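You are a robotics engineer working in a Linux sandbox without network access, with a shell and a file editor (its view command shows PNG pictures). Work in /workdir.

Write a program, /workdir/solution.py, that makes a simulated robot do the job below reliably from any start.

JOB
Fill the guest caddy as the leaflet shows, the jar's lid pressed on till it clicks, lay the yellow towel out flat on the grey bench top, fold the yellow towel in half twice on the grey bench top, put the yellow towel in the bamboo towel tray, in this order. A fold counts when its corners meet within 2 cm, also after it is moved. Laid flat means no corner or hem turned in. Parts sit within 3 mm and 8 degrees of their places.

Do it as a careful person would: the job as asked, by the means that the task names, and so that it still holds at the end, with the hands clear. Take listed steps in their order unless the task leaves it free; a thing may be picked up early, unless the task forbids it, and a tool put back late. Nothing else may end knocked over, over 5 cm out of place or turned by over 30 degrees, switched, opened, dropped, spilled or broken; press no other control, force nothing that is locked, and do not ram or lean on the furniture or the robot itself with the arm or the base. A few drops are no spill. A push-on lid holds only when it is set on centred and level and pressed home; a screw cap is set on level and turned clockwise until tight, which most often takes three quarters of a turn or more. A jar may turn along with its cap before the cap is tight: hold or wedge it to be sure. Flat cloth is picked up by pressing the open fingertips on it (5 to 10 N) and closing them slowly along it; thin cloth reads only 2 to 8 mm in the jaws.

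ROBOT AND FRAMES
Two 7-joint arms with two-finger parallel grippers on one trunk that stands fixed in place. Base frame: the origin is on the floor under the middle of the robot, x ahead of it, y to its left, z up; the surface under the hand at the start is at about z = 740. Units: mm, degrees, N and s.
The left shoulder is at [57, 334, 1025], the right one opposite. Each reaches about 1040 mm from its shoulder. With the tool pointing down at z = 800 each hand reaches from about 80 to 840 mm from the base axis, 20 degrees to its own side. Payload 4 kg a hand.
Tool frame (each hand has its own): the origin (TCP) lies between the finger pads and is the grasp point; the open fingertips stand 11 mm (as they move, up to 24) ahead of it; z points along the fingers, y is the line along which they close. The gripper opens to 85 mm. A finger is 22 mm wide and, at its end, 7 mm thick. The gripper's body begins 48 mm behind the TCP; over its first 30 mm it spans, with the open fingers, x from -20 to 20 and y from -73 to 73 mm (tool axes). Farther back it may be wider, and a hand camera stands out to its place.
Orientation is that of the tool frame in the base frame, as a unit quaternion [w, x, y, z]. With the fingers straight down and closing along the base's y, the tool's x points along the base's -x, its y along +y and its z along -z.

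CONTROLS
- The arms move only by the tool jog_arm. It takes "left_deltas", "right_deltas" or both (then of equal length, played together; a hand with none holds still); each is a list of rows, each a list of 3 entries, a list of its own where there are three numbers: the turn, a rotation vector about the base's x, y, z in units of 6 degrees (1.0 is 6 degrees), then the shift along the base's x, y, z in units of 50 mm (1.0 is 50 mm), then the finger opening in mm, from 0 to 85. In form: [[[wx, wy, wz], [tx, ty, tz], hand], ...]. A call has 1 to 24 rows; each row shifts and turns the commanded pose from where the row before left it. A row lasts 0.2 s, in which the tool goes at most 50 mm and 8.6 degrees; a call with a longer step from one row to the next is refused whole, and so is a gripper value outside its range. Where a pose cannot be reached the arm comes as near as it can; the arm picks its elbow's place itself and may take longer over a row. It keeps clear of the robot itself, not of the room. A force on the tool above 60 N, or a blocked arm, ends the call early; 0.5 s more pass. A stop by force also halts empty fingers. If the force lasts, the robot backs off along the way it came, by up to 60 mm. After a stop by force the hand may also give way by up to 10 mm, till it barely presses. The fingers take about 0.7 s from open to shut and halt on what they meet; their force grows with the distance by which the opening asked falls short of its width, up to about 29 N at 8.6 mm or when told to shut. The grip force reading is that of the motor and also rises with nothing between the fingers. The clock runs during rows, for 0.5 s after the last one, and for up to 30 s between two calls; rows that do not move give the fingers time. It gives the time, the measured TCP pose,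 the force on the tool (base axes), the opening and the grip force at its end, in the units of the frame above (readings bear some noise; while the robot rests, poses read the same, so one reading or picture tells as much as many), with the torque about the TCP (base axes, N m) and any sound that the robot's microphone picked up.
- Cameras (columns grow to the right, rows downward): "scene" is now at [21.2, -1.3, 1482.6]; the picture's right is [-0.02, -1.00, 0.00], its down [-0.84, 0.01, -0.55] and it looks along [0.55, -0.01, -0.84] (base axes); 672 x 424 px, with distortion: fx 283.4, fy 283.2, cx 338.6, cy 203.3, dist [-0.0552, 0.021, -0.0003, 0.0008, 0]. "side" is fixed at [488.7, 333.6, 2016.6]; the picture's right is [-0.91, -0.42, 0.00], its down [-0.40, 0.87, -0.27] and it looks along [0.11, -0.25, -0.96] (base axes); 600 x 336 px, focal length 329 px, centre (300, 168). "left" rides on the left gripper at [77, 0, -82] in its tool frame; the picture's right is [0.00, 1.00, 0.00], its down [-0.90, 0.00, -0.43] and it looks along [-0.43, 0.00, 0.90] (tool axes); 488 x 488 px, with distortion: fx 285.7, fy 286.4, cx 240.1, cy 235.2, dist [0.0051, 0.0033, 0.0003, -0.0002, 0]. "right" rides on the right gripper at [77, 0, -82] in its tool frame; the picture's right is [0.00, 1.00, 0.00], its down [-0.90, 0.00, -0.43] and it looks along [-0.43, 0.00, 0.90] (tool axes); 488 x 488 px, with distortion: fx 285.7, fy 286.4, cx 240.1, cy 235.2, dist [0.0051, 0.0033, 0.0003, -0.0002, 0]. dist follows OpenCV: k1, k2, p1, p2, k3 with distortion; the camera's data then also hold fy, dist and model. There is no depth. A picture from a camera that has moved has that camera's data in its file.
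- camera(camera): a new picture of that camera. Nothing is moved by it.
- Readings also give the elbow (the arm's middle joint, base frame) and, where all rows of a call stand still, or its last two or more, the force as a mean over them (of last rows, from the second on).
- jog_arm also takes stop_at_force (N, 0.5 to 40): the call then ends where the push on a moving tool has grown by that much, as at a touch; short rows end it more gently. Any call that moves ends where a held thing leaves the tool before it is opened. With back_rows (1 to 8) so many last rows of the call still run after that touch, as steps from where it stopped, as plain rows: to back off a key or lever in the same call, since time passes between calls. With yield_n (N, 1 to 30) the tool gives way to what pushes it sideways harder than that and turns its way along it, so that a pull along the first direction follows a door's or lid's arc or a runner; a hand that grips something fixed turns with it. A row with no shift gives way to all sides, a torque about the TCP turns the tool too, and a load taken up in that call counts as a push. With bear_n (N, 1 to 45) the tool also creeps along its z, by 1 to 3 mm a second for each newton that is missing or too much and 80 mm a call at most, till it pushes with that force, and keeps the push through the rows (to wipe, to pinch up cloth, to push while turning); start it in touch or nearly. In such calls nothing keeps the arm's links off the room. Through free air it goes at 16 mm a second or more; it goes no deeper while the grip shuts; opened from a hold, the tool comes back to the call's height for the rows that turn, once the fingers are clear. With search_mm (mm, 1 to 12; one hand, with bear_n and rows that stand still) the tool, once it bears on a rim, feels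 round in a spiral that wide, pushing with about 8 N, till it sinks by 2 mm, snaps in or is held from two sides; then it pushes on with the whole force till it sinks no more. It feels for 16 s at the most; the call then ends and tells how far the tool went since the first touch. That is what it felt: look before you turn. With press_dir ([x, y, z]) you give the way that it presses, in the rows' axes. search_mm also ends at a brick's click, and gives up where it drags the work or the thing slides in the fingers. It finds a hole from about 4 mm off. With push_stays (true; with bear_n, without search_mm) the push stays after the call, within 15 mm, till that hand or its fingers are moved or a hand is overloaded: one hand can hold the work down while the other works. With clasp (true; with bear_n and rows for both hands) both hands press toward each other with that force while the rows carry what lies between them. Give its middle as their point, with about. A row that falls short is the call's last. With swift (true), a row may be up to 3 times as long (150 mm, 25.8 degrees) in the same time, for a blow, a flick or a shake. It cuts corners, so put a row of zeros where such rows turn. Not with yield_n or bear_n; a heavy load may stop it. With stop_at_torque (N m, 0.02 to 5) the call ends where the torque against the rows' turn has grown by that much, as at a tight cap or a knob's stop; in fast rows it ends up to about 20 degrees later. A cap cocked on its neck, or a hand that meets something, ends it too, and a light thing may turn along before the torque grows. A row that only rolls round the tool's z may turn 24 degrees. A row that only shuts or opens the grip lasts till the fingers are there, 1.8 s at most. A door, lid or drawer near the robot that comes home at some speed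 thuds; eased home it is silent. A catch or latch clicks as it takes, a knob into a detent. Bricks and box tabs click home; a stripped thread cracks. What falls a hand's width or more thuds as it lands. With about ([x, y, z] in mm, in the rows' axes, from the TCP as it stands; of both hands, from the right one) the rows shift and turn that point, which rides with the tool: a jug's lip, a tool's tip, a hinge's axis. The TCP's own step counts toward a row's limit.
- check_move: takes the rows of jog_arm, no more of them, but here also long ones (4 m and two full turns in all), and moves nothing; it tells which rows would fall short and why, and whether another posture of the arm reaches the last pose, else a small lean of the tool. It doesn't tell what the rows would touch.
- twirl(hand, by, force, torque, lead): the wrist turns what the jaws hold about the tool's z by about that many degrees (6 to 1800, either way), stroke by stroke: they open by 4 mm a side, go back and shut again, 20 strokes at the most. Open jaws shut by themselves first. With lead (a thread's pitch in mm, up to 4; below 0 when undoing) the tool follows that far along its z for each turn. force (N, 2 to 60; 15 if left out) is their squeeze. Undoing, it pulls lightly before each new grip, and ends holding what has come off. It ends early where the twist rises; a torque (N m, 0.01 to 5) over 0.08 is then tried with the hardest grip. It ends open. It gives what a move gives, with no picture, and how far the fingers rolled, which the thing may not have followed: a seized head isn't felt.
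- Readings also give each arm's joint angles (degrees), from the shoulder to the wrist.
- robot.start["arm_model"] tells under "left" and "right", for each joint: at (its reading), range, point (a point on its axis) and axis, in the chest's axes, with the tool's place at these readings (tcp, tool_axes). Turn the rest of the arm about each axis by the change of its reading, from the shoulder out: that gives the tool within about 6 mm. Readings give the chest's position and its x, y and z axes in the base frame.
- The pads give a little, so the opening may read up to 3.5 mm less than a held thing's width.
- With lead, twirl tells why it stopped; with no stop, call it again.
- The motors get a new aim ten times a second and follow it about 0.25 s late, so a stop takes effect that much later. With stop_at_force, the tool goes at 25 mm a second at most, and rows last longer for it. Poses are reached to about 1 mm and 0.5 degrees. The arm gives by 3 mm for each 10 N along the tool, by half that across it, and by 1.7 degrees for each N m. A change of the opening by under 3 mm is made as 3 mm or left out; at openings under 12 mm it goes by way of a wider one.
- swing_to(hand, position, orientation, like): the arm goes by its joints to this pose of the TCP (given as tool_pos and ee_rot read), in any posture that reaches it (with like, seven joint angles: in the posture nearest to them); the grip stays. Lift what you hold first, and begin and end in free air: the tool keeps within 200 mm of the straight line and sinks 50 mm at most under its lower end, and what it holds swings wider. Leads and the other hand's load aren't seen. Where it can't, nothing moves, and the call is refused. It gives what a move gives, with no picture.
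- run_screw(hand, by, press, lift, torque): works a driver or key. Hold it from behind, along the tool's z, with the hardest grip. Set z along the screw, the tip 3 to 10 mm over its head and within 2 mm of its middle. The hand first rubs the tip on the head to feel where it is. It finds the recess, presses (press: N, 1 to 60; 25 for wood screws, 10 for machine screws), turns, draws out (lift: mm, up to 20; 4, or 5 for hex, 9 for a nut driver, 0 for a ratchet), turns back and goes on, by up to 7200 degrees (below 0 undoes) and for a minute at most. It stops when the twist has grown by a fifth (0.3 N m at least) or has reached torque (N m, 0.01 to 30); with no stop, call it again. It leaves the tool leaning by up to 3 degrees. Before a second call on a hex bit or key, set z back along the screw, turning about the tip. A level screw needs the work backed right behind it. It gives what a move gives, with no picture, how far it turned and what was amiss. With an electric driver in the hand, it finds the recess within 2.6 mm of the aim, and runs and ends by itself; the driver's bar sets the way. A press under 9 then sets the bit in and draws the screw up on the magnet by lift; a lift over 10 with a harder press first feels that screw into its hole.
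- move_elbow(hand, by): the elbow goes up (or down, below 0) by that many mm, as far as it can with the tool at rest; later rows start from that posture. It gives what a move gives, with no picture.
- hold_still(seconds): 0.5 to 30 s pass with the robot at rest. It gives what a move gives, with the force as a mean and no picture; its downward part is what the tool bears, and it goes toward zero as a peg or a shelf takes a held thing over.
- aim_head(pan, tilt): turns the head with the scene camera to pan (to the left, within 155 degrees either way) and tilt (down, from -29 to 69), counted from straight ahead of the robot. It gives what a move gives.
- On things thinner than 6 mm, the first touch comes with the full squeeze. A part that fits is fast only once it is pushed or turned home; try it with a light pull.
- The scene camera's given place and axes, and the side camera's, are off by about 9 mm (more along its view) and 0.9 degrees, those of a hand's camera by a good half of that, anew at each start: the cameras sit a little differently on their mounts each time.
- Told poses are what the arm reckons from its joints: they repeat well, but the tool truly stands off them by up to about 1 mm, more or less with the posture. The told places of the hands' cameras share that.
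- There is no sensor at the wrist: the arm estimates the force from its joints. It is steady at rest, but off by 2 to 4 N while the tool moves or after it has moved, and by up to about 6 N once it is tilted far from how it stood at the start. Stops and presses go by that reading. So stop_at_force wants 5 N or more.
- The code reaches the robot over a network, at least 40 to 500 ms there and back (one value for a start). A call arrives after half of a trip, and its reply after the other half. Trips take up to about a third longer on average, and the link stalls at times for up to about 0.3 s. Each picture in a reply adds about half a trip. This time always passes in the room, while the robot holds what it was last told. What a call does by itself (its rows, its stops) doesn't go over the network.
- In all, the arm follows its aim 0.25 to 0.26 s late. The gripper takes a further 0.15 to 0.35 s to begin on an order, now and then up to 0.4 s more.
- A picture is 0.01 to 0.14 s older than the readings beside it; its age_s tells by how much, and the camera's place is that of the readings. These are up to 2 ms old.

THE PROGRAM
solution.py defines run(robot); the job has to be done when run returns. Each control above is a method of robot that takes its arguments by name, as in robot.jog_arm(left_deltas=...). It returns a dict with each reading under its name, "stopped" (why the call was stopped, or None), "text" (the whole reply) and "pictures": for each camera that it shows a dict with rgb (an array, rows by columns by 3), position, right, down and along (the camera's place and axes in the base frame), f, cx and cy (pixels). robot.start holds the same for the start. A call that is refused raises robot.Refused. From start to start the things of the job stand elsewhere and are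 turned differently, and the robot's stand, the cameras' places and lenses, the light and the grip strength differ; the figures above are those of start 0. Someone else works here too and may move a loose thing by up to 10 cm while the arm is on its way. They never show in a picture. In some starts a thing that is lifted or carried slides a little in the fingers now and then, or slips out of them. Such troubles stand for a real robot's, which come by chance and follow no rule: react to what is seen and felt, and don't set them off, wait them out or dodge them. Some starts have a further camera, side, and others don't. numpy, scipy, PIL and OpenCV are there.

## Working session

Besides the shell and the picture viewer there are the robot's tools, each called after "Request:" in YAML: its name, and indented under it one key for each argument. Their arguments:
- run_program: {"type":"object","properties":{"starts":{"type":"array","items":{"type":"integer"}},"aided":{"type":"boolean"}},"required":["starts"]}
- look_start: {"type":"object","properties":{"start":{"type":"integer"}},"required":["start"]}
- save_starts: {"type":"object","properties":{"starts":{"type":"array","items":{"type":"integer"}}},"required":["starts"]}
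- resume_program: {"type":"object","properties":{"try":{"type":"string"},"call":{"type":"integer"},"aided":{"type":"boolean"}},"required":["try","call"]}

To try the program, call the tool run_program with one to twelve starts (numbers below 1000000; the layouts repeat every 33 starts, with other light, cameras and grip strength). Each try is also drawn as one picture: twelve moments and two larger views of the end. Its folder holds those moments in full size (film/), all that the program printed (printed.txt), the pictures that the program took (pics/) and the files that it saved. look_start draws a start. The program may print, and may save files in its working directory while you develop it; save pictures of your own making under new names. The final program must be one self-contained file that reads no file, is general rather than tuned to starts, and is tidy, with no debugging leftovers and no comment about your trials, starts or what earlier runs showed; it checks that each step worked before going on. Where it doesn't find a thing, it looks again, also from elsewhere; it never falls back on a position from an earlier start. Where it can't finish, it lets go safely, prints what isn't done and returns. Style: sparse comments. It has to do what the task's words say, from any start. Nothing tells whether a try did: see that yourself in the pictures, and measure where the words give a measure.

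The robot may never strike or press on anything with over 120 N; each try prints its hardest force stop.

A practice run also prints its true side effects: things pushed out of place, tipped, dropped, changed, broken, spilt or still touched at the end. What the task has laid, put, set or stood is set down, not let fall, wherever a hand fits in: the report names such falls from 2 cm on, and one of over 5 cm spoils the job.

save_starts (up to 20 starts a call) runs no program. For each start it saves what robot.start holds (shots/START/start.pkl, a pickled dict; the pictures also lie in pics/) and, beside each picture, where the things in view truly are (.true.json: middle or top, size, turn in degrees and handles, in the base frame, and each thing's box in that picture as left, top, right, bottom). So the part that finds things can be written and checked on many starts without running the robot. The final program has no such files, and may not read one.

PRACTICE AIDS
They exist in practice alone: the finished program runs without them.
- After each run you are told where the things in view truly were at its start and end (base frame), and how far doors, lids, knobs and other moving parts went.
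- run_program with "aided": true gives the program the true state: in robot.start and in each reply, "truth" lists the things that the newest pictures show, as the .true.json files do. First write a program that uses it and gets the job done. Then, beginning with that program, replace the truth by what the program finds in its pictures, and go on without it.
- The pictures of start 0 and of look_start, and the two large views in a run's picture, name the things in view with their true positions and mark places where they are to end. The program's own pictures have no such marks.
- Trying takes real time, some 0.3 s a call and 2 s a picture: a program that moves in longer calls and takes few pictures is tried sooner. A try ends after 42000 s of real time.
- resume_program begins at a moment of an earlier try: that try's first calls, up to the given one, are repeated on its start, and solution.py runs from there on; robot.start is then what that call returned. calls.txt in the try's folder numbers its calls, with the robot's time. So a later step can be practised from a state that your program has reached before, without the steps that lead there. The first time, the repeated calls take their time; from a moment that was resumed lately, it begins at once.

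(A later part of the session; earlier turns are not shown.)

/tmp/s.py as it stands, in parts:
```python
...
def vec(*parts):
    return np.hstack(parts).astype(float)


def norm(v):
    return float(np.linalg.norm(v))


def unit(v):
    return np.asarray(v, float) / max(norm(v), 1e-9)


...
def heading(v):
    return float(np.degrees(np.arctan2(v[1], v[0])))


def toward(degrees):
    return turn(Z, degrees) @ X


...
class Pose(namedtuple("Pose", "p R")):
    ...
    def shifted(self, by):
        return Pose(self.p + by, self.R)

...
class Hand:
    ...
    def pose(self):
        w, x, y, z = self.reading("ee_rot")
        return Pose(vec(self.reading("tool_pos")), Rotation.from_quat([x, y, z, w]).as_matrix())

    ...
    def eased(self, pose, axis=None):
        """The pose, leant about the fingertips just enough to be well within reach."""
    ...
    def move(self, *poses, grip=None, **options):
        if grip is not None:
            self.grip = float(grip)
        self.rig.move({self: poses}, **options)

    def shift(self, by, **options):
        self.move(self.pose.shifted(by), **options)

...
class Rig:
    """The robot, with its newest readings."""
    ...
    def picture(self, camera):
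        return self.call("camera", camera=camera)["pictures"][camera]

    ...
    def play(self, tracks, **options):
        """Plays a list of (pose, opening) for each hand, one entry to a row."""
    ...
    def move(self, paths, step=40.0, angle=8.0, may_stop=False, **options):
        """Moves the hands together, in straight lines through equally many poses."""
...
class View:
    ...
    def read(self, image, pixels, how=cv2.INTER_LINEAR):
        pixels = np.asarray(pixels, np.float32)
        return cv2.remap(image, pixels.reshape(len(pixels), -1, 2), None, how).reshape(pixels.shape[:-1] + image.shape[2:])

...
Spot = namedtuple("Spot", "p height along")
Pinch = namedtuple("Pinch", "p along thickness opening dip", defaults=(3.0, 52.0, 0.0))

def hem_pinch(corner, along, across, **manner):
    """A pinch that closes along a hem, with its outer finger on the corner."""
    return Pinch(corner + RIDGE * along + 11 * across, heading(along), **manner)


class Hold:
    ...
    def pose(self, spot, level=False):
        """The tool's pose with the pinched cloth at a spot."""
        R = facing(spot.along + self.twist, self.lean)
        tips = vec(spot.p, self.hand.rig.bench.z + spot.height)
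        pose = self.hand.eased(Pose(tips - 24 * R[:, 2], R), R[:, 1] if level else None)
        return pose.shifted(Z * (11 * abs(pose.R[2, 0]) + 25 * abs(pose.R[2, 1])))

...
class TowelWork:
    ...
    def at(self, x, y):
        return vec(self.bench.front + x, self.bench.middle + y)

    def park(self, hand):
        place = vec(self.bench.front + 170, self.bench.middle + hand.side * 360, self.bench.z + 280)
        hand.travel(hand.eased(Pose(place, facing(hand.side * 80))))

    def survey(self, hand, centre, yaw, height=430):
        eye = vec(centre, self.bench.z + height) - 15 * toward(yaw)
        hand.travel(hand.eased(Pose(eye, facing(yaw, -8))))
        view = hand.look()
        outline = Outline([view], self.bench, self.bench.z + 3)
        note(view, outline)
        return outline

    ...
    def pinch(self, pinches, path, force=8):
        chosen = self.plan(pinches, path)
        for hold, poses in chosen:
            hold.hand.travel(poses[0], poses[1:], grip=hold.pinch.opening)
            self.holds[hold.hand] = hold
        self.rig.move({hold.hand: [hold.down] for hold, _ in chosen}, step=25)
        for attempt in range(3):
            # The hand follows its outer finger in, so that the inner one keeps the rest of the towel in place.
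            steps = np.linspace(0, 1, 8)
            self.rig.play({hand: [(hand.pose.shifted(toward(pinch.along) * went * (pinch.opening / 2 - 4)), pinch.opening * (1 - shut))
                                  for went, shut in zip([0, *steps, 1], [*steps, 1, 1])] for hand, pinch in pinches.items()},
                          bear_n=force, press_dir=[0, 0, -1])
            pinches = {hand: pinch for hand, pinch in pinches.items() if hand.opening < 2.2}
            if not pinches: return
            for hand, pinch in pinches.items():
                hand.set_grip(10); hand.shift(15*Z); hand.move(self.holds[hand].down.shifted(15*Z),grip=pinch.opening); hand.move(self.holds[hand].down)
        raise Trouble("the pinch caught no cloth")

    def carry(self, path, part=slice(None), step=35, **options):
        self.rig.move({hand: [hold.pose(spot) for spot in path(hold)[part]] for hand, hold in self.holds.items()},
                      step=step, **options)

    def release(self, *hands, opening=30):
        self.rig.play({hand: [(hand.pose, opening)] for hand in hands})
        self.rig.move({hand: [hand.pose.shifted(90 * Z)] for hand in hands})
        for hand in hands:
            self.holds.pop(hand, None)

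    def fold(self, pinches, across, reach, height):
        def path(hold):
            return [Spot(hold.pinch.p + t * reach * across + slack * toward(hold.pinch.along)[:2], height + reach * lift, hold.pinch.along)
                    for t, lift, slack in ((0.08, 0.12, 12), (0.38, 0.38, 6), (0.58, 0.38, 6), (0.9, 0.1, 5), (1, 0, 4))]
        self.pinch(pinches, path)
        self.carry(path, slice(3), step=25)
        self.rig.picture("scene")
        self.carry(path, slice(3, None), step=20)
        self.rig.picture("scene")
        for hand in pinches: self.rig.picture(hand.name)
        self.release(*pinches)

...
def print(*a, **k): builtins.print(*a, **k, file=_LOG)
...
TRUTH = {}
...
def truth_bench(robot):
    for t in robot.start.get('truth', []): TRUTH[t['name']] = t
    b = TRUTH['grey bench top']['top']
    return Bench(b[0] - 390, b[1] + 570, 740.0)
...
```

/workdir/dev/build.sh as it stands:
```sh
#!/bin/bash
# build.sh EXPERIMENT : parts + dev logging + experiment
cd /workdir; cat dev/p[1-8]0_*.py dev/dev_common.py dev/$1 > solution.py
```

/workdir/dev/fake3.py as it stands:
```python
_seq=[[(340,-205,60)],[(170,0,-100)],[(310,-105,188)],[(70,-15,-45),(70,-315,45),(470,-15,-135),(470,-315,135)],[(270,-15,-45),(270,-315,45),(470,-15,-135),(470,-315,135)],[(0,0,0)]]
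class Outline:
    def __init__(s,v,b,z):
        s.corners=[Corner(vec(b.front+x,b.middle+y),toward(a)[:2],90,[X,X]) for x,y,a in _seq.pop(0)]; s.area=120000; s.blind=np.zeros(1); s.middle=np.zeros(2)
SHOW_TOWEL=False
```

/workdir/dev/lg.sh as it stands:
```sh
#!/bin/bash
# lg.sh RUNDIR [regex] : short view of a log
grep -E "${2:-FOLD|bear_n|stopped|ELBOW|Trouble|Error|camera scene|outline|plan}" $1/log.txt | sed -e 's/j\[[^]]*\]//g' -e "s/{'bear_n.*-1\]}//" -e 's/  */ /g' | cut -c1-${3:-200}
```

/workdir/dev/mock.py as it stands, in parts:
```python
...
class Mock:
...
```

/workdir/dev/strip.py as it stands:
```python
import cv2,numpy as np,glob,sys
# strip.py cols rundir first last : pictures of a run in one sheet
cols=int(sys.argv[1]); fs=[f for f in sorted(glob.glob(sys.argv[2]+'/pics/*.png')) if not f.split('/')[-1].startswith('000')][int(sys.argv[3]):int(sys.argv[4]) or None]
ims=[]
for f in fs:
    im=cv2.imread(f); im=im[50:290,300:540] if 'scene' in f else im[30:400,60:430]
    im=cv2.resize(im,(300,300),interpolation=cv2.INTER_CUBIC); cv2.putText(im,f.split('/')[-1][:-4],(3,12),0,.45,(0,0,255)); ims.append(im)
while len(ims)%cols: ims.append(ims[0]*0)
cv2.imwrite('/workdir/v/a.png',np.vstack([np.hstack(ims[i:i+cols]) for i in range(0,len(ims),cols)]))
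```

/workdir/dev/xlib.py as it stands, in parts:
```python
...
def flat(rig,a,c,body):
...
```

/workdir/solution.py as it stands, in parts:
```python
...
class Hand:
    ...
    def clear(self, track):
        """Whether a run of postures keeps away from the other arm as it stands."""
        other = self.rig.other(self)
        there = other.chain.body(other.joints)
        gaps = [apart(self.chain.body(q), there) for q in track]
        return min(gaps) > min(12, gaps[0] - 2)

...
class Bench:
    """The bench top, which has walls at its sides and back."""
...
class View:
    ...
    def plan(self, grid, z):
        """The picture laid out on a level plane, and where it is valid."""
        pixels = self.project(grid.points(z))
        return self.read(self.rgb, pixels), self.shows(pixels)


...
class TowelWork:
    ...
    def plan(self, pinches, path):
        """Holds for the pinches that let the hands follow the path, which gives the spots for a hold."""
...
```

View /workdir/v/a.png

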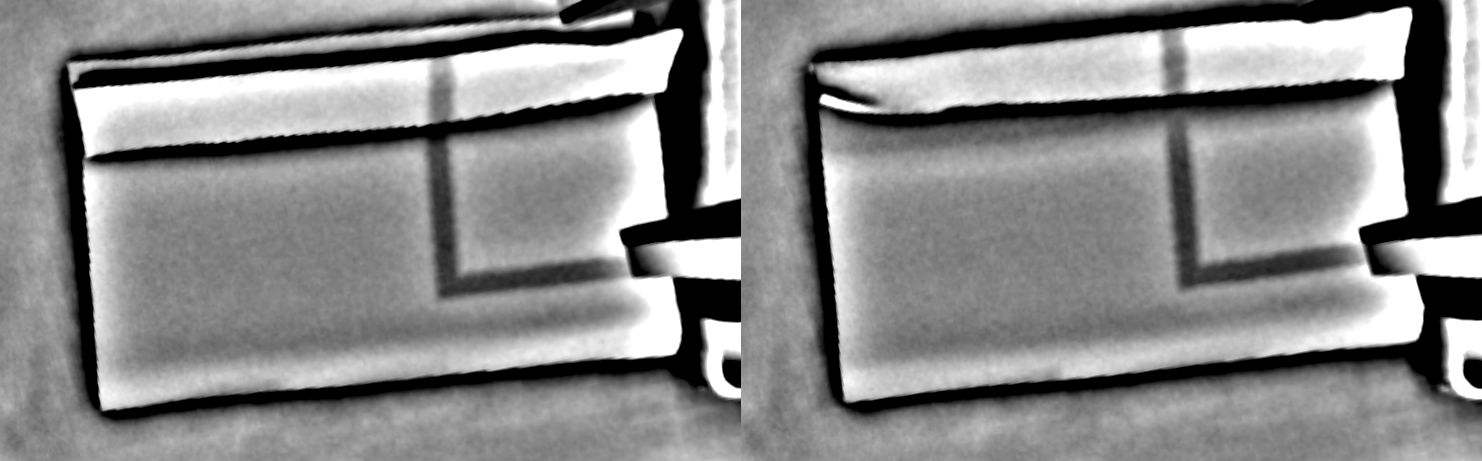

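```bash
cd /workdir; python3 - <<'E'
s=open('dev/p50_towel.py').read()
s=s.replace('''"p along thickness opening dip", defaults=(3.0, 52.0, 0.0))''','''"p along thickness opening dip follow", defaults=(3.0, 52.0, 0.0, 1.0))''')
s=s.replace("toward(pinch.along) * went * (pinch.opening / 2 - 4))","toward(pinch.along) * went * pinch.follow * (pinch.opening / 2 - 4))")
s=s.replace("self.rig.move({hand: [hand.pose.shifted(90 * Z)] for hand in hands})","self.rig.move({hand: [hand.eased(hand.pose.shifted(90 * Z))] for hand in hands})")
open('dev/p50_towel.py','w').write(s)
E
cat > dev/x6.py <<'E'
def corners(): return np.array(TRUTH['yellow towel']['own_corners'],float)[:,:2]
@guarded
def run(robot):
    rig=Rig(robot); b=rig.bench=truth_bench(robot); L,R=rig.hands
    w=TowelWork(rig,b.middle-170)
    c=np.array([[685,-29],[714,-322],[324,-359],[295,-66.]])
    u=unit(c[2]-c[3]); v=unit(c[0]-c[3])
    P={L:Pinch((c[0]+c[3])/2+11*u,heading(v),follow=0),R:Pinch((c[1]+c[2])/2-11*u,heading(v),follow=0)}
    path=lambda hold:[Spot(vec(b.front+x,b.middle-165+hold.hand.side*(136-s)),h,a) for x,h,a,s in ((290,120,5,3),(340,215,0,3),(330,205,0,2),(300,175,0,2),(170,45,0,1),(130,16,0,1))]
    w.pinch(P,path); w.carry(path,slice(2)); rig.picture('scene'); w.carry(path,slice(2,None),step=25); rig.picture('scene'); w.release(L,R,opening=45)
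    w.park(L); w.survey(R,w.at(230,-165),-75,330); rig.picture('scene'); d=corners()
    print('FOLD1',d[3]-d[0],d[2]-d[1])
    for k in range(4):
        d=corners(); fl,fr=(d[3]+d[0])/2,(d[2]+d[1])/2; u=unit(fr-fl); v=vec(u[1],-u[0])
        if 'V' in os.environ: fl,fr,u,v=vec(540,-30),vec(540,-324),vec(0,-1),vec(-1,0)
        p=[Pinch((fl+fr)/2+16*u+13*v,heading(u),6,follow=0),hem_pinch(fr,v,-u,thickness=6),Pinch(fl+22*u+13*v,heading(u),6,56,6),Pinch((fl+fr)/2+22*v,heading(v),6,56,6)][k]
        try: w.pinch({R:p},lambda h:[])
        except Trouble as e: print('Trouble',e); w.release(R); continue
        low=R.pose; R.shift(70*Z,may_stop=True); rig.picture('right'); rig.picture('scene'); print('FOLD test',k,R.opening)
        R.move(low.shifted(5*Z)); w.release(R,opening=45); rig.picture('scene')
E
dev/build.sh x6.py; cat solution.py dev/fake3.py > /tmp/s.py; V=0 N=11 python3 dev/mock.py 11 /tmp/s.py 2>&1 | grep -E "plan|!!!|Trouble|Error|FOLD" | cut -c1-200
```

```text
   plan 1.2 [('right', -90, 0), ('left', 90, 0)]
FOLD1 [ 44. -24.] [ -49. -105.]
   plan 0.0 [('right', 90, 0)]
FOLD test 0 3.5
   plan 0.0 [('right', 90, 0)]
FOLD test 1 3.5
   plan 0.0 [('right', 90, 0)]
FOLD test 2 3.5
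   plan 0.0 [('right', 90, 0)]
FOLD test 3 3.5
```

Request:
resume_program:
  try: "008_start11"
  call: 46
  aided: true

```text
start 11: the program ran to its end; ended at 198 s after 54 calls; force stops 0; side effects: none; picture: runs/014_start11/film.png
truly, at the start (base frame, mm): walnut guest caddy middle [614.0, 190.0, 753.0], turned -112.0 degrees; green shampoo bottle middle [730.0, 430.0, 786.0], turned -86.0 degrees; yellow conditioner bottle middle [723.0, 519.0, 786.0], turned -86.0 degrees; blue shower gel bottle middle [733.0, 385.0, 786.0], turned -86.0 degrees; pink body milk bottle middle [727.0, 475.0, 786.0], turned -86.0 degrees; cotton pad jar middle [655.0, 494.0, 769.0], turned -86.0 degrees; white tumbler middle [662.0, 399.0, 785.0], turned -86.0 degrees; guest soap dish middle [523.0, 472.0, 754.0], turned -86.0 degrees; lavender soap bar middle [588.0, 484.0, 758.0], turned -86.0 degrees; wooden jar lid middle [592.0, 394.0, 754.0], turned -86.0 degrees; yellow towel middle [622.0, -98.0, 762.0], its own corners [[636.0, 6.0, 743.0], [538.0, -87.0, 754.0], [489.0, -192.0, 744.0], [680.0, -18.0, 766.0]], 25% lying open; grey bench top top [600.0, -10.0, 740.0], turned -90.0 degrees; bamboo towel tray top [630.0, -450.0, 746.0], turned -90.0 degrees; cream toiletries tray middle [624.0, 442.0, 746.0], turned -86.0 degrees
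truly, at the end (base frame, mm): walnut guest caddy middle [614.0, 190.0, 753.0], turned -112.0 degrees; green shampoo bottle middle [730.0, 430.0, 786.0], turned -86.0 degrees; yellow conditioner bottle middle [723.0, 519.0, 786.0], turned -86.0 degrees; blue shower gel bottle middle [733.0, 385.0, 786.0], turned -86.0 degrees; pink body milk bottle middle [727.0, 475.0, 786.0], turned -86.0 degrees; cotton pad jar middle [655.0, 494.0, 769.0], turned -86.0 degrees; white tumbler middle [662.0, 399.0, 785.0], turned -86.0 degrees; guest soap dish middle [523.0, 472.0, 754.0], turned -86.0 degrees; lavender soap bar middle [588.0, 484.0, 758.0], turned -86.0 degrees; wooden jar lid middle [592.0, 394.0, 754.0], turned -86.0 degrees; yellow towel middle [465.0, -173.0, 749.0], its own corners [[586.0, -80.0, 747.0], [570.0, -269.0, 749.0], [553.0, -298.0, 743.0], [573.0, -55.0, 746.0]], 46% lying open; grey bench top top [600.0, -10.0, 740.0], turned -90.0 degrees; bamboo towel tray top [630.0, -450.0, 746.0], turned -90.0 degrees; bamboo towel tray middle [630.0, -450.0, 754.0], turned -90.0 degrees; cream toiletries tray middle [624.0, 442.0, 746.0], turned -86.0 degrees
```

```bash
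cd /workdir; dev/lg.sh runs/014_start11; python3 dev/strip.py 6 runs/014_start11 1 0
```

```text
 plan 1.0 [('right', -90, 0), ('left', 90, 0)]
#4 jog_a t=125.3 w=108 l [492.1 -61. 767.6] F[ 1.4 -1.8 7.8] o5.3 r [ 519. -329.8 767.6] F[ 0.1 -0.9 7.2] o4.1 
#6 camera scene ('[[548, -18, 766], [546, -315, 767], [540, -321, 768], [519, -36, 771]]', 0.08, 964.0)
#8 camera scene ('[[522, -22, 749], [518, -319, 743], [504, -325, 743], [514, -28, 743]]', 0.51, 772.0)
 outline area 58249 blind 0.12 [ 522. -330.] a94 s300/105 [525. -28.] a89 s191/297 [334. -30.] a89 s47/190
#14 camera scene ('[[522, -22, 749], [518, -319, 743], [504, -325, 743], [514, -28, 743]]', 0.51, 774.0)
FOLD1 [-8. -6.] [-14. -6.]
 plan 0.0 [('right', 90, 0)]
#17 jog_a t=149.1 w=237 r [ 503. -188.7 771.3] F[-1. -1.9 8.2] o4.3 
#20 camera scene ('[[550, -72, 745], [546, -252, 743], [519, -306, 743], [530, -48, 743]]', 0.45, 829.0)
FOLD test 0 4.3
#24 camera scene ('[[548, -57, 745], [547, -260, 743], [517, -313, 743], [526, -36, 743]]', 0.47, 781.0)
 plan 0.0 [('right', 90, 0)]
#27 jog_a t=164.0 w=324 r [ 481.8 -273.6 770.5] F[ 3.8 -0.9 8.8] o7.9 
#30 camera scene ('[[552, -74, 744], [488, -263, 792], [494, -305, 809], [531, -51, 743]]', 0.41, 828.0)
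FOLD test 1 7.2
#34 camera scene ('[[552, -72, 745], [521, -285, 743], [501, -320, 763], [531, -50, 743]]', 0.46, 789.0)
 plan 0.0 [('right', 90, 0)]
#37 jog_a t=177.9 w=422 r [ 524.8 -100.8 769.5] F[-0.9 2.8 9.5] o4.8 
#40 camera scene ('[[541, -104, 843], [541, -283, 743], [514, -322, 752], [516, -90, 802]]', 0.42, 843.0)
FOLD test 2 4.8
#44 camera scene ('[[570, -73, 744], [540, -284, 743], [513, -323, 753], [555, -45, 744]]', 0.47, 785.0)
 plan 0.0 [('right', 90, 0)]
#47 jog_a t=192.0 w=512 r [ 504.2 -174.5 769.4] F[ 4. -1.1 7.4] o7.7 
#50 camera scene ('[[564, -125, 779], [561, -249, 770], [553, -280, 743], [560, -104, 743]]', 0.39, 851.0)
FOLD test 3 7.7
#54 camera scene ('[[586, -80, 747], [570, -269, 749], [553, -298, 743], [573, -55, 746]]', 0.46, 793.0)
```

View /workdir/v/a.png

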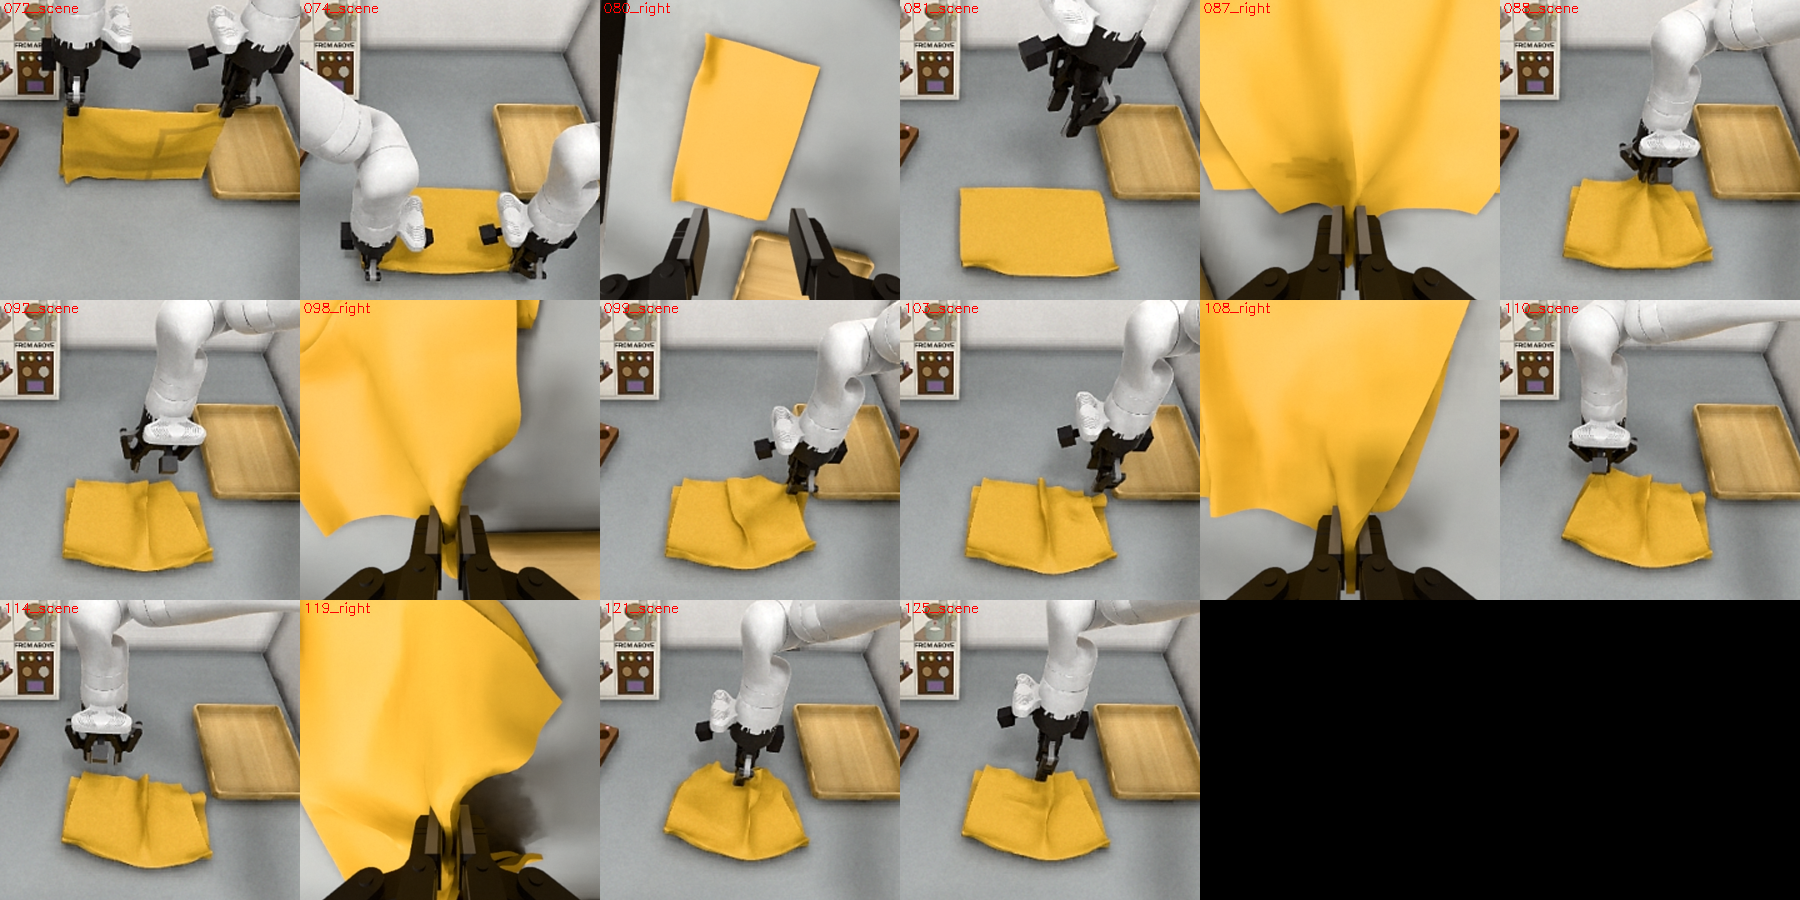

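```bash
cd /workdir; cat > dev/t7.py <<'E'
import sys,time
ns={}; exec(open('/workdir/dev/mock.py').read().split("if __name__")[0])
src=open('/workdir/solution.py').read().split('def corners()')[0]
import os; os.environ['N']='11'
exec(compile(src,'solution.py','exec'),globals())
import builtins
COST=[]
def print(*a,**k):
    if a and str(a[0]).startswith('   plan'): COST.append((a[1],[x[1:] for x in a[2]]))
for mid in map(float,sys.argv[1:]):
  for rot in (0,45,-45,90,-90):
    for sgn in (1,-1):
      for way in (1,-1):
        rig=Rig(Mock(11,globals())); b=rig.bench=Bench(210,mid+570,740.); L,R=rig.hands; w=TowelWork(rig,0); COST.clear()
        w.park(L); w.park(R)
        C=w.at(270,-172); M=w.at(200 if abs(rot)>50 else 190 ,-172 if abs(rot)>50 else -190)
        P={h:Pinch(C+[0,h.side*136],0.,follow=0) for h in (L,R)}
        d=sgn*toward(rot)[:2]; e=toward(rot+90)[:2]
        def path(hold):
            s=hold.hand.side
            return [Spot(C+[0,s*133],120,0)]+[Spot(M+d*t+s*134*e,h,rot) for t,h in ((-110,215),(-80,175),(55,45),(95,16))]
        res=''
        try:
            w.pinch(P,path); w.carry(path); w.release(L,R)
            near=lambda q:q@[0,1.] if abs(rot)>20 else way*0-q[0]
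            G=[M+way*e*(147-22)+d*60,M+way*e*(147-22)-d*82]
            best=[]
            for order in ((L,R),(R,L)):
                PP={h:Pinch(g,heading(-way*e),6,56,6) for h,g in zip(order,G)}
                def path2(hold): return [Spot(hold.pinch.p-way*e*(25+t*200),25+l*220,hold.pinch.along) for t,l in ((0.08,0.12),(0.38,0.38),(0.58,0.38),(0.9,0.1),(1,0))]
                try: w.plan(PP,path2)
                except Trouble: COST.append(None)
        except Trouble as ex: res=str(ex)[:30]
        builtins.print(mid,rot,sgn,way,COST,res,flush=True)
E
(time timeout 550 python3 dev/t7.py -110 > /tmp/a.txt) 2>&1 | grep real & (timeout 550 python3 dev/t7.py 90 > /tmp/b.txt); wait; grep -v '!!!' /tmp/a.txt /tmp/b.txt -h | cut -c1-170
```

```text
real	3m16.847s
wall clock 1798580498.9229872
-110.0 0 1 1 [(2.1, [(-90, 0), (90, 0)]), (5.9, [(90, 0), (-90, 16)]), (7.2, [(90, -16), (90, 0)])] 
-110.0 0 1 -1 [(2.1, [(-90, 0), (90, 0)]), None, None] 
-110.0 0 -1 1 [(2.8, [(-90, 0), (90, 0)]), (6.4, [(-90, 16), (90, 0)]), (5.2, [(90, 0), (-90, 16)])] 
-110.0 0 -1 -1 [(2.8, [(-90, 0), (90, 0)]), None, None] 
-110.0 45 1 1 [(4.0, [(-90, 0), (90, 0)]), (8.8, [(90, -30), (-90, 30)]), None] 
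-110.0 45 1 -1 [(4.0, [(-90, 0), (90, 0)]), None, None] 
-110.0 45 -1 1 [(4.1, [(-90, 0), (90, 0)]), None, (6.5, [(90, -16), (-90, 16)])] 
-110.0 45 -1 -1 [(4.1, [(-90, 0), (90, 0)]), None, None] 
-110.0 -45 1 1 [(4.9, [(-90, 16), (90, -16)]), None, (4.3, [(-90, 0), (90, 16)])] 
-110.0 -45 1 -1 [(4.9, [(-90, 16), (90, -16)]), None, (7.6, [(90, 0), (-90, 0)])] 
-110.0 -45 -1 1 [(3.8, [(-90, 0), (90, -16)]), (4.4, [(-90, 0), (90, 16)]), None] 
-110.0 -45 -1 -1 [(3.8, [(-90, 0), (90, -16)]), (7.8, [(90, 0), (-90, 0)]), None] 
-110.0 90 1 1 [(6.1, [(-90, 0), (90, 0)]), (9.9, [(90, 16), (90, -16)]), None] 
-110.0 90 1 -1 [(6.1, [(-90, 0), (90, 0)]), (3.8, [(90, 0), (90, 30)]), None] 
-110.0 90 -1 1 [(8.6, [(-90, 0), (90, 16)]), None, (11.1, [(-90, 0), (-90, 30)])] 
-110.0 90 -1 -1 [(8.6, [(-90, 0), (90, 16)]), None, (4.5, [(90, 0), (90, 30)])] 
-110.0 -90 1 1 [(4.6, [(-90, 0), (90, -16)]), None, (5.1, [(-90, 0), (-90, -30)])] 
-110.0 -90 1 -1 [(4.6, [(-90, 0), (90, -16)]), None, (11.3, [(90, 16), (90, -16)])] 
-110.0 -90 -1 1 [(4.9, [(-90, 16), (90, -16)]), (4.9, [(-90, 0), (-90, -30)]), None] 
-110.0 -90 -1 -1 [(4.9, [(-90, 16), (90, -16)]), (10.4, [(90, 30), (90, 0)]), None] 
wall clock 1798580498.9234834
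90.0 0 1 1 [(0.9, [(-90, 0), (90, 0)]), (2.7, [(90, 0), (-90, 0)]), (3.5, [(-90, 16), (90, 0)])] 
90.0 0 1 -1 [(0.9, [(-90, 0), (90, 0)]), None, (4.1, [(90, 16), (-90, 0)])] 
90.0 0 -1 1 [(1.5, [(-90, 0), (90, 0)]), (3.3, [(-90, 16), (90, 0)]), (2.1, [(90, 0), (-90, 0)])] 
90.0 0 -1 -1 [(1.5, [(-90, 0), (90, 0)]), (4.1, [(90, 16), (-90, 0)]), None] 
90.0 45 1 1 [(0.0, [(-90, 0), (90, 0)]), (3.0, [(-90, 0), (-90, 30)]), (7.5, [(90, 0), (90, 16)])] 
90.0 45 1 -1 [(0.0, [(-90, 0), (90, 0)]), (3.2, [(90, 0), (90, 30)]), None] 
90.0 45 -1 1 [(0.8, [(-90, 0), (90, 0)]), (5.8, [(90, 0), (90, 16)]), (3.0, [(-90, 0), (-90, 30)])] 
90.0 45 -1 -1 [(0.8, [(-90, 0), (90, 0)]), None, (3.3, [(90, 0), (90, 30)])] 
90.0 -45 1 1 [(0.9, [(-90, 0), (90, 0)]), (7.6, [(90, 16), (90, 0)]), (0.0, [(-90, 0), (90, 0)])] 
90.0 -45 1 -1 [(0.9, [(-90, 0), (90, 0)]), (6.9, [(-90, 30), (-90, 0)]), (2.8, [(90, 16), (-90, 0)])] 
90.0 -45 -1 1 [(1.2, [(-90, 0), (90, 0)]), (0.1, [(-90, 0), (90, 0)]), (7.6, [(90, 30), (-90, -16)])] 
90.0 -45 -1 -1 [(1.2, [(-90, 0), (90, 0)]), (2.5, [(90, 0), (-90, 0)]), None] 
90.0 90 1 1 [(1.7, [(-90, 0), (90, 0)]), (9.7, [(90, -16), (-90, 16)]), None] 
90.0 90 1 -1 [(1.7, [(-90, 0), (90, 0)]), (2.6, [(90, 0), (90, 16)]), None] 
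90.0 90 -1 1 [(2.2, [(-90, 0), (90, 0)]), None, (9.2, [(90, 0), (-90, 0)])] 
90.0 90 -1 -1 [(2.2, [(-90, 0), (90, 0)]), None, (3.0, [(-90, 0), (90, 0)])] 
90.0 -90 1 1 [(2.7, [(-90, 0), (90, 0)]), None, (1.5, [(-90, 0), (90, 0)])] 
90.0 -90 1 -1 [(2.7, [(-90, 0), (90, 0)]), None, (7.2, [(90, -16), (-90, 16)])] 
90.0 -90 -1 1 [(1.6, [(-90, 0), (90, 0)]), (1.9, [(-90, 0), (90, 0)]), None] 
90.0 -90 -1 -1 [(1.6, [(-90, 0), (90, 0)]), (5.5, [(90, -16), (-90, 16)]), None] 
```

```bash
cd /workdir; cat > dev/x7.py <<'E'
def corners(): return np.array(TRUTH['yellow towel']['own_corners'],float)[:,:2]
def nearest(o,p): return min(o.corners,key=lambda c:norm(c.p-p)+abs(c.angle-90))
@guarded
def run(robot):
    rig=Rig(robot); b=rig.bench=truth_bench(robot); L,R=rig.hands
    w=TowelWork(rig,b.middle-170); mock='V' in os.environ
    c=np.array([[685,-29],[714,-322],[324,-359],[295,-66.]])
    u=unit(c[2]-c[3]); v=unit(c[0]-c[3])
    P={L:Pinch((c[0]+c[3])/2+11*u,heading(v),follow=0),R:Pinch((c[1]+c[2])/2-11*u,heading(v),follow=0)}
    path=lambda hold:[Spot(vec(b.front+x,b.middle-165+hold.hand.side*(136-s)),h,a) for x,h,a,s in ((290,120,5,3),(340,215,0,3),(330,205,0,2),(300,175,0,2),(170,45,0,1),(110,16,0,1))]
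    w.pinch(P,path); w.carry(path,slice(2)); w.carry(path,slice(2,None),step=25); w.release(L,R,opening=45)
    w.park(L); o=w.survey(R,w.at(230,-165),-75,330); d=corners()
    print('FOLD1',d[3]-d[0],d[2]-d[1])
    fl,fr=d[3],d[2]
    if mock: fl,fr=w.at(290,-18),w.at(290,-312)
    u=unit(fr-fl); v=vec(u[1],-u[0]); nl=fl+185*v if mock else nearest(o,fl+185*v).p
    P={L:Pinch(fl+22*u+12*v,heading(u),6,56,6),R:Pinch(nl+22*u-32*v,heading(u),6,56,6)}
    path=lambda hold:[Spot(hold.pinch.p+u*(24+t*203),22+l*230,hold.pinch.along) for t,l in ((0.04,0.12),(0.38,0.38),(0.58,0.38),(0.9,0.1),(1,0))]
    w.pinch(P,path); w.carry(path,slice(3),step=25); rig.picture('scene'); w.carry(path,slice(3,None),step=20); rig.picture('scene'); rig.picture('left'); rig.picture('right'); w.release(L,R)
    w.park(L); o=w.survey(R,w.at(220,-240),-75,250); rig.picture('scene'); d=corners()
    print('FOLD2',(d-d[2]).tolist())
    mid=nl+u*(294-72)+20*-v
    T=w.at(420,-440)
    path=lambda hold:[Spot(hold.pinch.p-24*v,100,hold.pinch.along)]+[Spot(T+[x,0],h+6,0) for x,h in ((60,210),(80,190),(50,150),(-55,45),(-75,22))]
    w.pinch({R:Pinch(mid,heading(-v),12,62,9)},path); w.carry(path,slice(2)); rig.picture('scene'); w.carry(path,slice(2,None),step=20); rig.picture('scene'); w.release(R)
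    o=w.survey(R,w.at(400,-400),-75,250); rig.picture('scene'); d=corners()
    print('FOLD3',(d-d[2]).tolist())
E
dev/build.sh x7.py; cat solution.py dev/fake3.py > /tmp/s.py; V=0 N=11 python3 dev/mock.py 11 /tmp/s.py 2>&1 | grep -E "plan|!!!|Trouble|Error|FOLD" | cut -c1-200
```

```text
   plan 2.2 [('right', -90, 0), ('left', 90, 0)]
FOLD1 [ 44. -24.] [ -49. -105.]
   plan 4.5 [('right', 90, 0), ('left', -90, 16)]
FOLD2 [[147.0, 198.0], [49.0, 105.0], [0.0, 0.0], [191.0, 174.0]]
   plan 3.0 [('right', -90, 30)]
FOLD3 [[147.0, 198.0], [49.0, 105.0], [0.0, 0.0], [191.0, 174.0]]
```

Request:
resume_program:
  try: "008_start11"
  call: 46
  aided: true

```text
start 11: the program ran to its end; ended at 200 s after 39 calls; force stops 0; side effects: none; picture: runs/015_start11/film.png
truly, at the start (base frame, mm): walnut guest caddy middle [614.0, 190.0, 753.0], turned -112.0 degrees; green shampoo bottle middle [730.0, 430.0, 786.0], turned -86.0 degrees; yellow conditioner bottle middle [723.0, 519.0, 786.0], turned -86.0 degrees; blue shower gel bottle middle [733.0, 385.0, 786.0], turned -86.0 degrees; pink body milk bottle middle [727.0, 475.0, 786.0], turned -86.0 degrees; cotton pad jar middle [655.0, 494.0, 769.0], turned -86.0 degrees; white tumbler middle [662.0, 399.0, 785.0], turned -86.0 degrees; guest soap dish middle [523.0, 472.0, 754.0], turned -86.0 degrees; lavender soap bar middle [588.0, 484.0, 758.0], turned -86.0 degrees; wooden jar lid middle [592.0, 394.0, 754.0], turned -86.0 degrees; yellow towel middle [622.0, -98.0, 762.0], its own corners [[636.0, 6.0, 743.0], [538.0, -87.0, 754.0], [489.0, -192.0, 744.0], [680.0, -18.0, 766.0]], 25% lying open; grey bench top top [600.0, -10.0, 740.0], turned -90.0 degrees; bamboo towel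 tray top [630.0, -450.0, 746.0], turned -90.0 degrees; cream toiletries tray middle [624.0, 442.0, 746.0], turned -86.0 degrees
truly, at the end (base frame, mm): walnut guest caddy middle [614.0, 190.0, 753.0], turned -112.0 degrees; green shampoo bottle middle [730.0, 430.0, 786.0], turned -86.0 degrees; yellow conditioner bottle middle [723.0, 519.0, 786.0], turned -86.0 degrees; blue shower gel bottle middle [733.0, 385.0, 786.0], turned -86.0 degrees; pink body milk bottle middle [727.0, 475.0, 786.0], turned -86.0 degrees; cotton pad jar middle [655.0, 494.0, 769.0], turned -86.0 degrees; white tumbler middle [662.0, 399.0, 785.0], turned -86.0 degrees; guest soap dish middle [523.0, 472.0, 754.0], turned -86.0 degrees; lavender soap bar middle [588.0, 484.0, 758.0], turned -86.0 degrees; wooden jar lid middle [592.0, 394.0, 754.0], turned -86.0 degrees; yellow towel middle [597.0, -450.0, 760.0], its own corners [[703.0, -542.0, 749.0], [677.0, -507.0, 750.0], [670.0, -491.0, 749.0], [710.0, -495.0, 762.0]], 29% lying open; grey bench top top [600.0, -10.0, 740.0], turned -90.0 degrees; bamboo towel tray top [630.0, -450.0, 746.0], turned -90.0 degrees; bamboo towel tray middle [630.0, -450.0, 754.0], turned -90.0 degrees; cream toiletries tray middle [624.0, 442.0, 746.0], turned -86.0 degrees
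```

```bash
cd /workdir; dev/lg.sh runs/015_start11; python3 dev/strip.py 6 runs/015_start11 1 0
```

```text
 plan 2.1 [('right', -90, 0), ('left', 90, 0)]
#4 jog_a t=131.1 w=238 l [492.2 -60.7 767.7] F[0.9 0.3 7.9] o5.3 r [ 519.7 -329.1 767.8] F[-1.7 -1.9 8. ] o4.1 
 outline area 57640 blind 0.12 [ 309. -339.] a71 s21/81 [ 503. -331.] a94 s299/89 [504. -30.] a89 s191/298 [313. -30.] a82 s53/191
FOLD1 [-24. -16.] [-16. -5.]
 plan 4.2 [('right', 90, 0), ('left', -90, 16)]
#15 jog_a t=161.0 w=399 l [474.2 -82.7 772.9] F[-0.5 2.1 9.5] o6.5 r [347.5 -68.9 770.9] F[ 1.6 3.1 10.1] o10.3 
#17 camera scene ('[[500, -191, 836], [499, -314, 743], [483, -319, 743], [391, -161, 760]]', 0.28, 875.0)
#19 camera scene ('[[504, -276, 758], [498, -320, 743], [482, -325, 743], [400, -191, 769]]', 0.25, 792.0)
 outline area 33076 blind 0.29 [ 303. -347.] a105 s54/123 [ 503. -183.] a98 s134/25 [ 309. -194.] a104 s135/125
#27 camera scene ('[[491, -370, 743], [499, -319, 743], [482, -324, 743], [400, -191, 765]]', 0.3, 785.0)
FOLD2 [[9.0, -46.0], [17.0, 5.0], [0.0, 0.0], [-82.0, 133.0]]
 plan 3.0 [('right', -90, 30)]
#30 jog_a t=186.8 w=584 r [ 361.9 -238.2 775.8] F[-5.4 -0.9 9.3] o13.9 
#32 camera scene ('[[708, -543, 804], [688, -505, 800], [676, -489, 794], [725, -500, 813]]', 0.09, 986.0)
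#34 camera scene ('[[703, -541, 749], [677, -507, 750], [670, -491, 749], [710, -495, 762]]', 0.25, 803.0)
 outline area 31537 blind 0.41 [ 693. -358.] a102 s45/98 [ 515. -358.] a43 s16/12
#39 camera scene ('[[703, -542, 749], [677, -507, 750], [670, -491, 749], [710, -495, 762]]', 0.29, 790.0)
FOLD3 [[33.0, -51.0], [7.0, -16.0], [0.0, 0.0], [40.0, -4.0]]
```

View /workdir/v/a.png

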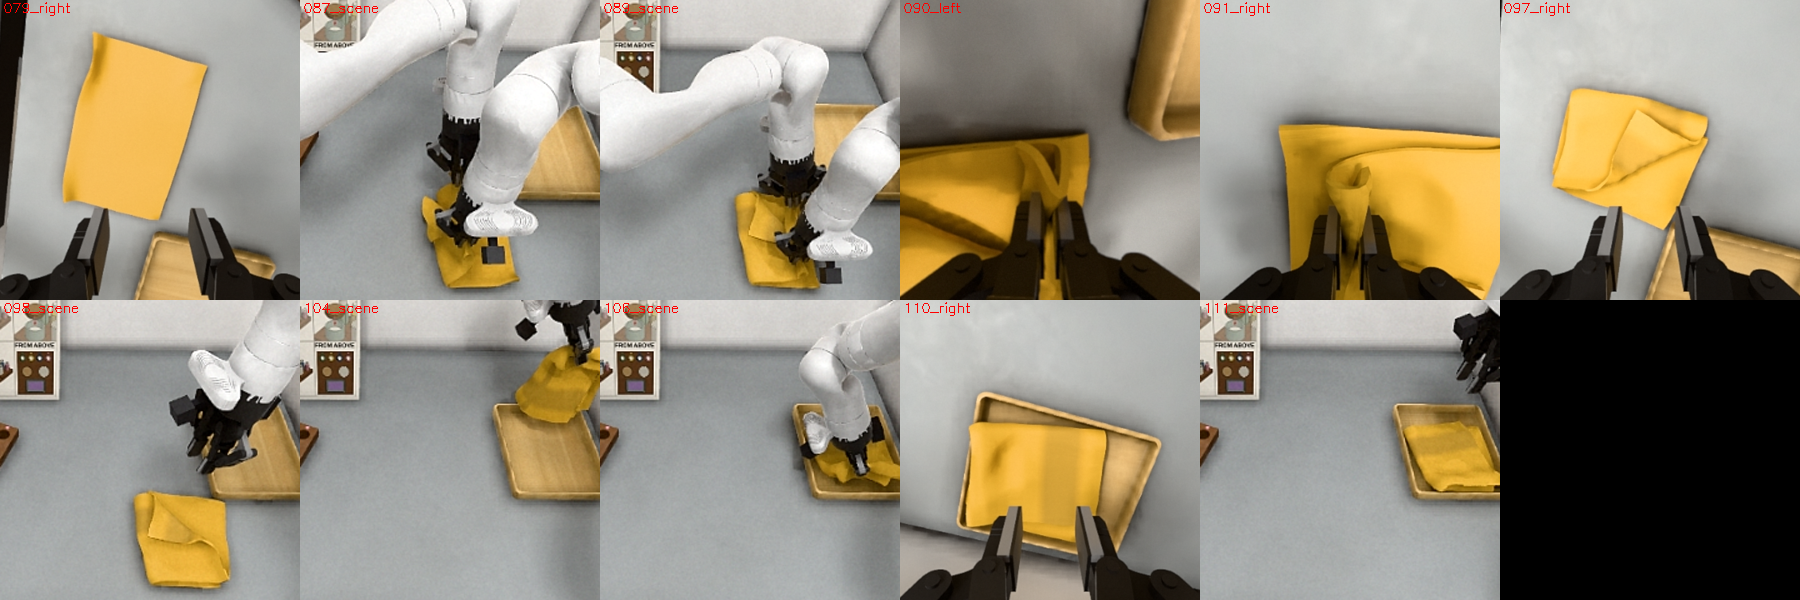

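```bash
cd /workdir; python3 - <<'E'
s=open('dev/p50_towel.py').read()
a=s.index("    def fold(")
s=s[:a]+'''    def fold(self, pinches, goals, height):
        """Carries a hem over in an arc and brushes its turned-back edge flat."""
        def path(hold):
            pinch = hold.pinch
            start = pinch.p + 24 * toward(pinch.along)[:2]
            run = goals[hold.hand] - start
            return [Spot(start + t * run, height + lift * (norm(run) + 30), pinch.along)
                    for t, lift in ((0.04, 0.12), (0.38, 0.38), (0.58, 0.38), (0.9, 0.1), (1, 0))]

        self.pinch(pinches, path)
        self.carry(path, slice(3), step=25)
        self.carry(path, slice(3, None), step=20)
        self.rig.picture("scene")
        self.rig.play({hand: [(hand.pose, 24)] for hand in pinches})
        self.rig.picture("scene")
        def brush(stations):
            return lambda hold: [Spot(goals[hold.hand] + ahead * toward(hold.pinch.along)[:2], height + up, hold.pinch.along) for ahead, up in stations]
        self.carry(brush([(0, 40)]))
        for hand in pinches: hand.grip = 0
        self.carry(brush([(-55, 40), (-55, 30), (-52, -3)]), step=20)
        for hand in pinches: self.rig.picture(hand.name)
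        self.carry(brush([(-22, -1), (5, 12), (30, 18), (55, 18), (60, 70)]), step=12)
        self.holds.clear()
'''
open('dev/p50_towel.py','w').write(s)
E
cat > dev/x7.py <<'E'
def corners(): return np.array(TRUTH['yellow towel']['own_corners'],float)[:,:2]
def nearest(o,p): return min(o.corners,key=lambda c:norm(c.p-p)+abs(c.angle-90))
@guarded
def run(robot):
    rig=Rig(robot); b=rig.bench=truth_bench(robot); L,R=rig.hands
    w=TowelWork(rig,b.middle-170); mock='V' in os.environ
    c=np.array([[685,-29],[714,-322],[324,-359],[295,-66.]])
    u=unit(c[2]-c[3]); v=unit(c[0]-c[3])
    # fold toward the robot's side: far hem stays out of reach of the brush, so the towel is drawn nearer first
    P={L:hem_pinch(c[3],v,u),R:hem_pinch(c[2],v,-u)}
    w.fold(P,{L:c[0]+14*u-57*v,R:c[1]-14*u-57*v},16)
    w.park(L); o=w.survey(R,w.at(390,-165),-75,330); d=corners()
    print('FOLD1',d[3]-d[0],d[2]-d[1])
    if mock: d=c[[0,1,1,0]]
    if max(norm(d[3]-d[0]),norm(d[2]-d[1]))>25: return
    fl,fr=(d[3]+d[0])/2,(d[2]+d[1])/2
    u=unit(fr-fl); v=vec(u[1],-u[0]); nl=fl+185*v if mock else nearest(o,fl+185*v).p
    P={R:Pinch(fl+20*u+14*v,heading(u),6,58,6),L:Pinch(nl+20*u-32*v,heading(u),6,58,6)}
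    w.fold(P,{h:p.p+u*(294-20-57) for h,p in P.items()},24)
    w.park(L); o=w.survey(R,w.at(400,-240),-75,250); rig.picture('scene'); d=corners()
    print('FOLD2',(d-d[1]).tolist())
E
dev/build.sh x7.py; cat solution.py dev/fake3.py > /tmp/s.py; V=0 N=11 python3 dev/mock.py 11 /tmp/s.py 2>&1 | grep -E "plan|!!!|Trouble|Error|FOLD" | cut -c1-200
```

```text
   plan 1.7 [('right', -90, 0), ('left', 90, 0)]
FOLD1 [ 44. -24.] [ -49. -105.]
   plan 7.0 [('right', 90, 0), ('left', 90, 30)]
FOLD2 [[98.0, 93.0], [0.0, 0.0], [-49.0, -105.0], [142.0, 69.0]]
```

Request:
resume_program:
  try: "008_start11"
  call: 46
  aided: true

```text
start 11: the program ran to its end; ended at 142 s after 17 calls; force stops 0; side effects: none; picture: runs/016_start11/film.png
truly, at the start (base frame, mm): walnut guest caddy middle [614.0, 190.0, 753.0], turned -112.0 degrees; green shampoo bottle middle [730.0, 430.0, 786.0], turned -86.0 degrees; yellow conditioner bottle middle [723.0, 519.0, 786.0], turned -86.0 degrees; blue shower gel bottle middle [733.0, 385.0, 786.0], turned -86.0 degrees; pink body milk bottle middle [727.0, 475.0, 786.0], turned -86.0 degrees; cotton pad jar middle [655.0, 494.0, 769.0], turned -86.0 degrees; white tumbler middle [662.0, 399.0, 785.0], turned -86.0 degrees; guest soap dish middle [523.0, 472.0, 754.0], turned -86.0 degrees; lavender soap bar middle [588.0, 484.0, 758.0], turned -86.0 degrees; wooden jar lid middle [592.0, 394.0, 754.0], turned -86.0 degrees; yellow towel middle [622.0, -98.0, 762.0], its own corners [[636.0, 6.0, 743.0], [538.0, -87.0, 754.0], [489.0, -192.0, 744.0], [680.0, -18.0, 766.0]], 25% lying open; grey bench top top [600.0, -10.0, 740.0], turned -90.0 degrees; bamboo towel tray top [630.0, -450.0, 746.0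], turned -90.0 degrees; cream toiletries tray middle [624.0, 442.0, 746.0], turned -86.0 degrees
truly, at the end (base frame, mm): walnut guest caddy middle [614.0, 190.0, 753.0], turned -112.0 degrees; green shampoo bottle middle [730.0, 430.0, 786.0], turned -86.0 degrees; yellow conditioner bottle middle [723.0, 519.0, 786.0], turned -86.0 degrees; blue shower gel bottle middle [733.0, 385.0, 786.0], turned -86.0 degrees; pink body milk bottle middle [727.0, 475.0, 786.0], turned -86.0 degrees; cotton pad jar middle [655.0, 494.0, 769.0], turned -86.0 degrees; white tumbler middle [662.0, 399.0, 785.0], turned -86.0 degrees; guest soap dish middle [523.0, 472.0, 754.0], turned -86.0 degrees; lavender soap bar middle [588.0, 484.0, 758.0], turned -86.0 degrees; wooden jar lid middle [592.0, 394.0, 754.0], turned -86.0 degrees; yellow towel middle [599.0, -181.0, 747.0], its own corners [[683.0, -24.0, 743.0], [692.0, -307.0, 743.0], [662.0, -322.0, 772.0], [680.0, -31.0, 750.0]], 50% lying open; grey bench top top [600.0, -10.0, 740.0], turned -90.0 degrees; bamboo towel tray top [630.0, -450.0, 746.0], turned -90.0 degrees; cream toiletries tray middle [624.0, 442.0, 746.0], turned -86.0 degrees; bamboo towel tray middle [630.0, -450.0, 754.0], turned -90.0 degrees
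```

```bash
cd /workdir; dev/lg.sh runs/016_start11 "FOLD|bear_n|stopped|ELBOW|Trouble|Error|camera [sr]|outline"; python3 dev/strip.py 6 runs/016_start11 1 0
```

```text
#4 jog_a t=119.5 w=58 l [347.2 -73.8 767.4] F[-2. -0.7 11. ] o4.8 r [ 375. -343. 767.6] F[-2.9 -1.2 8.9] o4.1 
#7 camera scene ('[[686, -26, 745], [688, -308, 743], [643, -325, 751], [612, -38, 751]]', 0.5, 771.0)
#9 camera scene ('[[682, -24, 743], [689, -308, 743], [633, -326, 752], [601, -39, 754]]', 0.5, 764.0)
#13 camera right ('[[683, -24, 743], [689, -309, 743], [630, -326, 757], [623, -39, 775]]', 0.5, 775.0)
#17 camera right ('[[683, -24, 743], [692, -307, 743], [662, -322, 772], [680, -31, 750]]', 0.5, 775.0)
 outline area 51501 blind 0.25 [685. -31.] a85 s193/278 [490. -48.] a88 s314/194
FOLD1 [-3. -7.] [-30. -15.]
```

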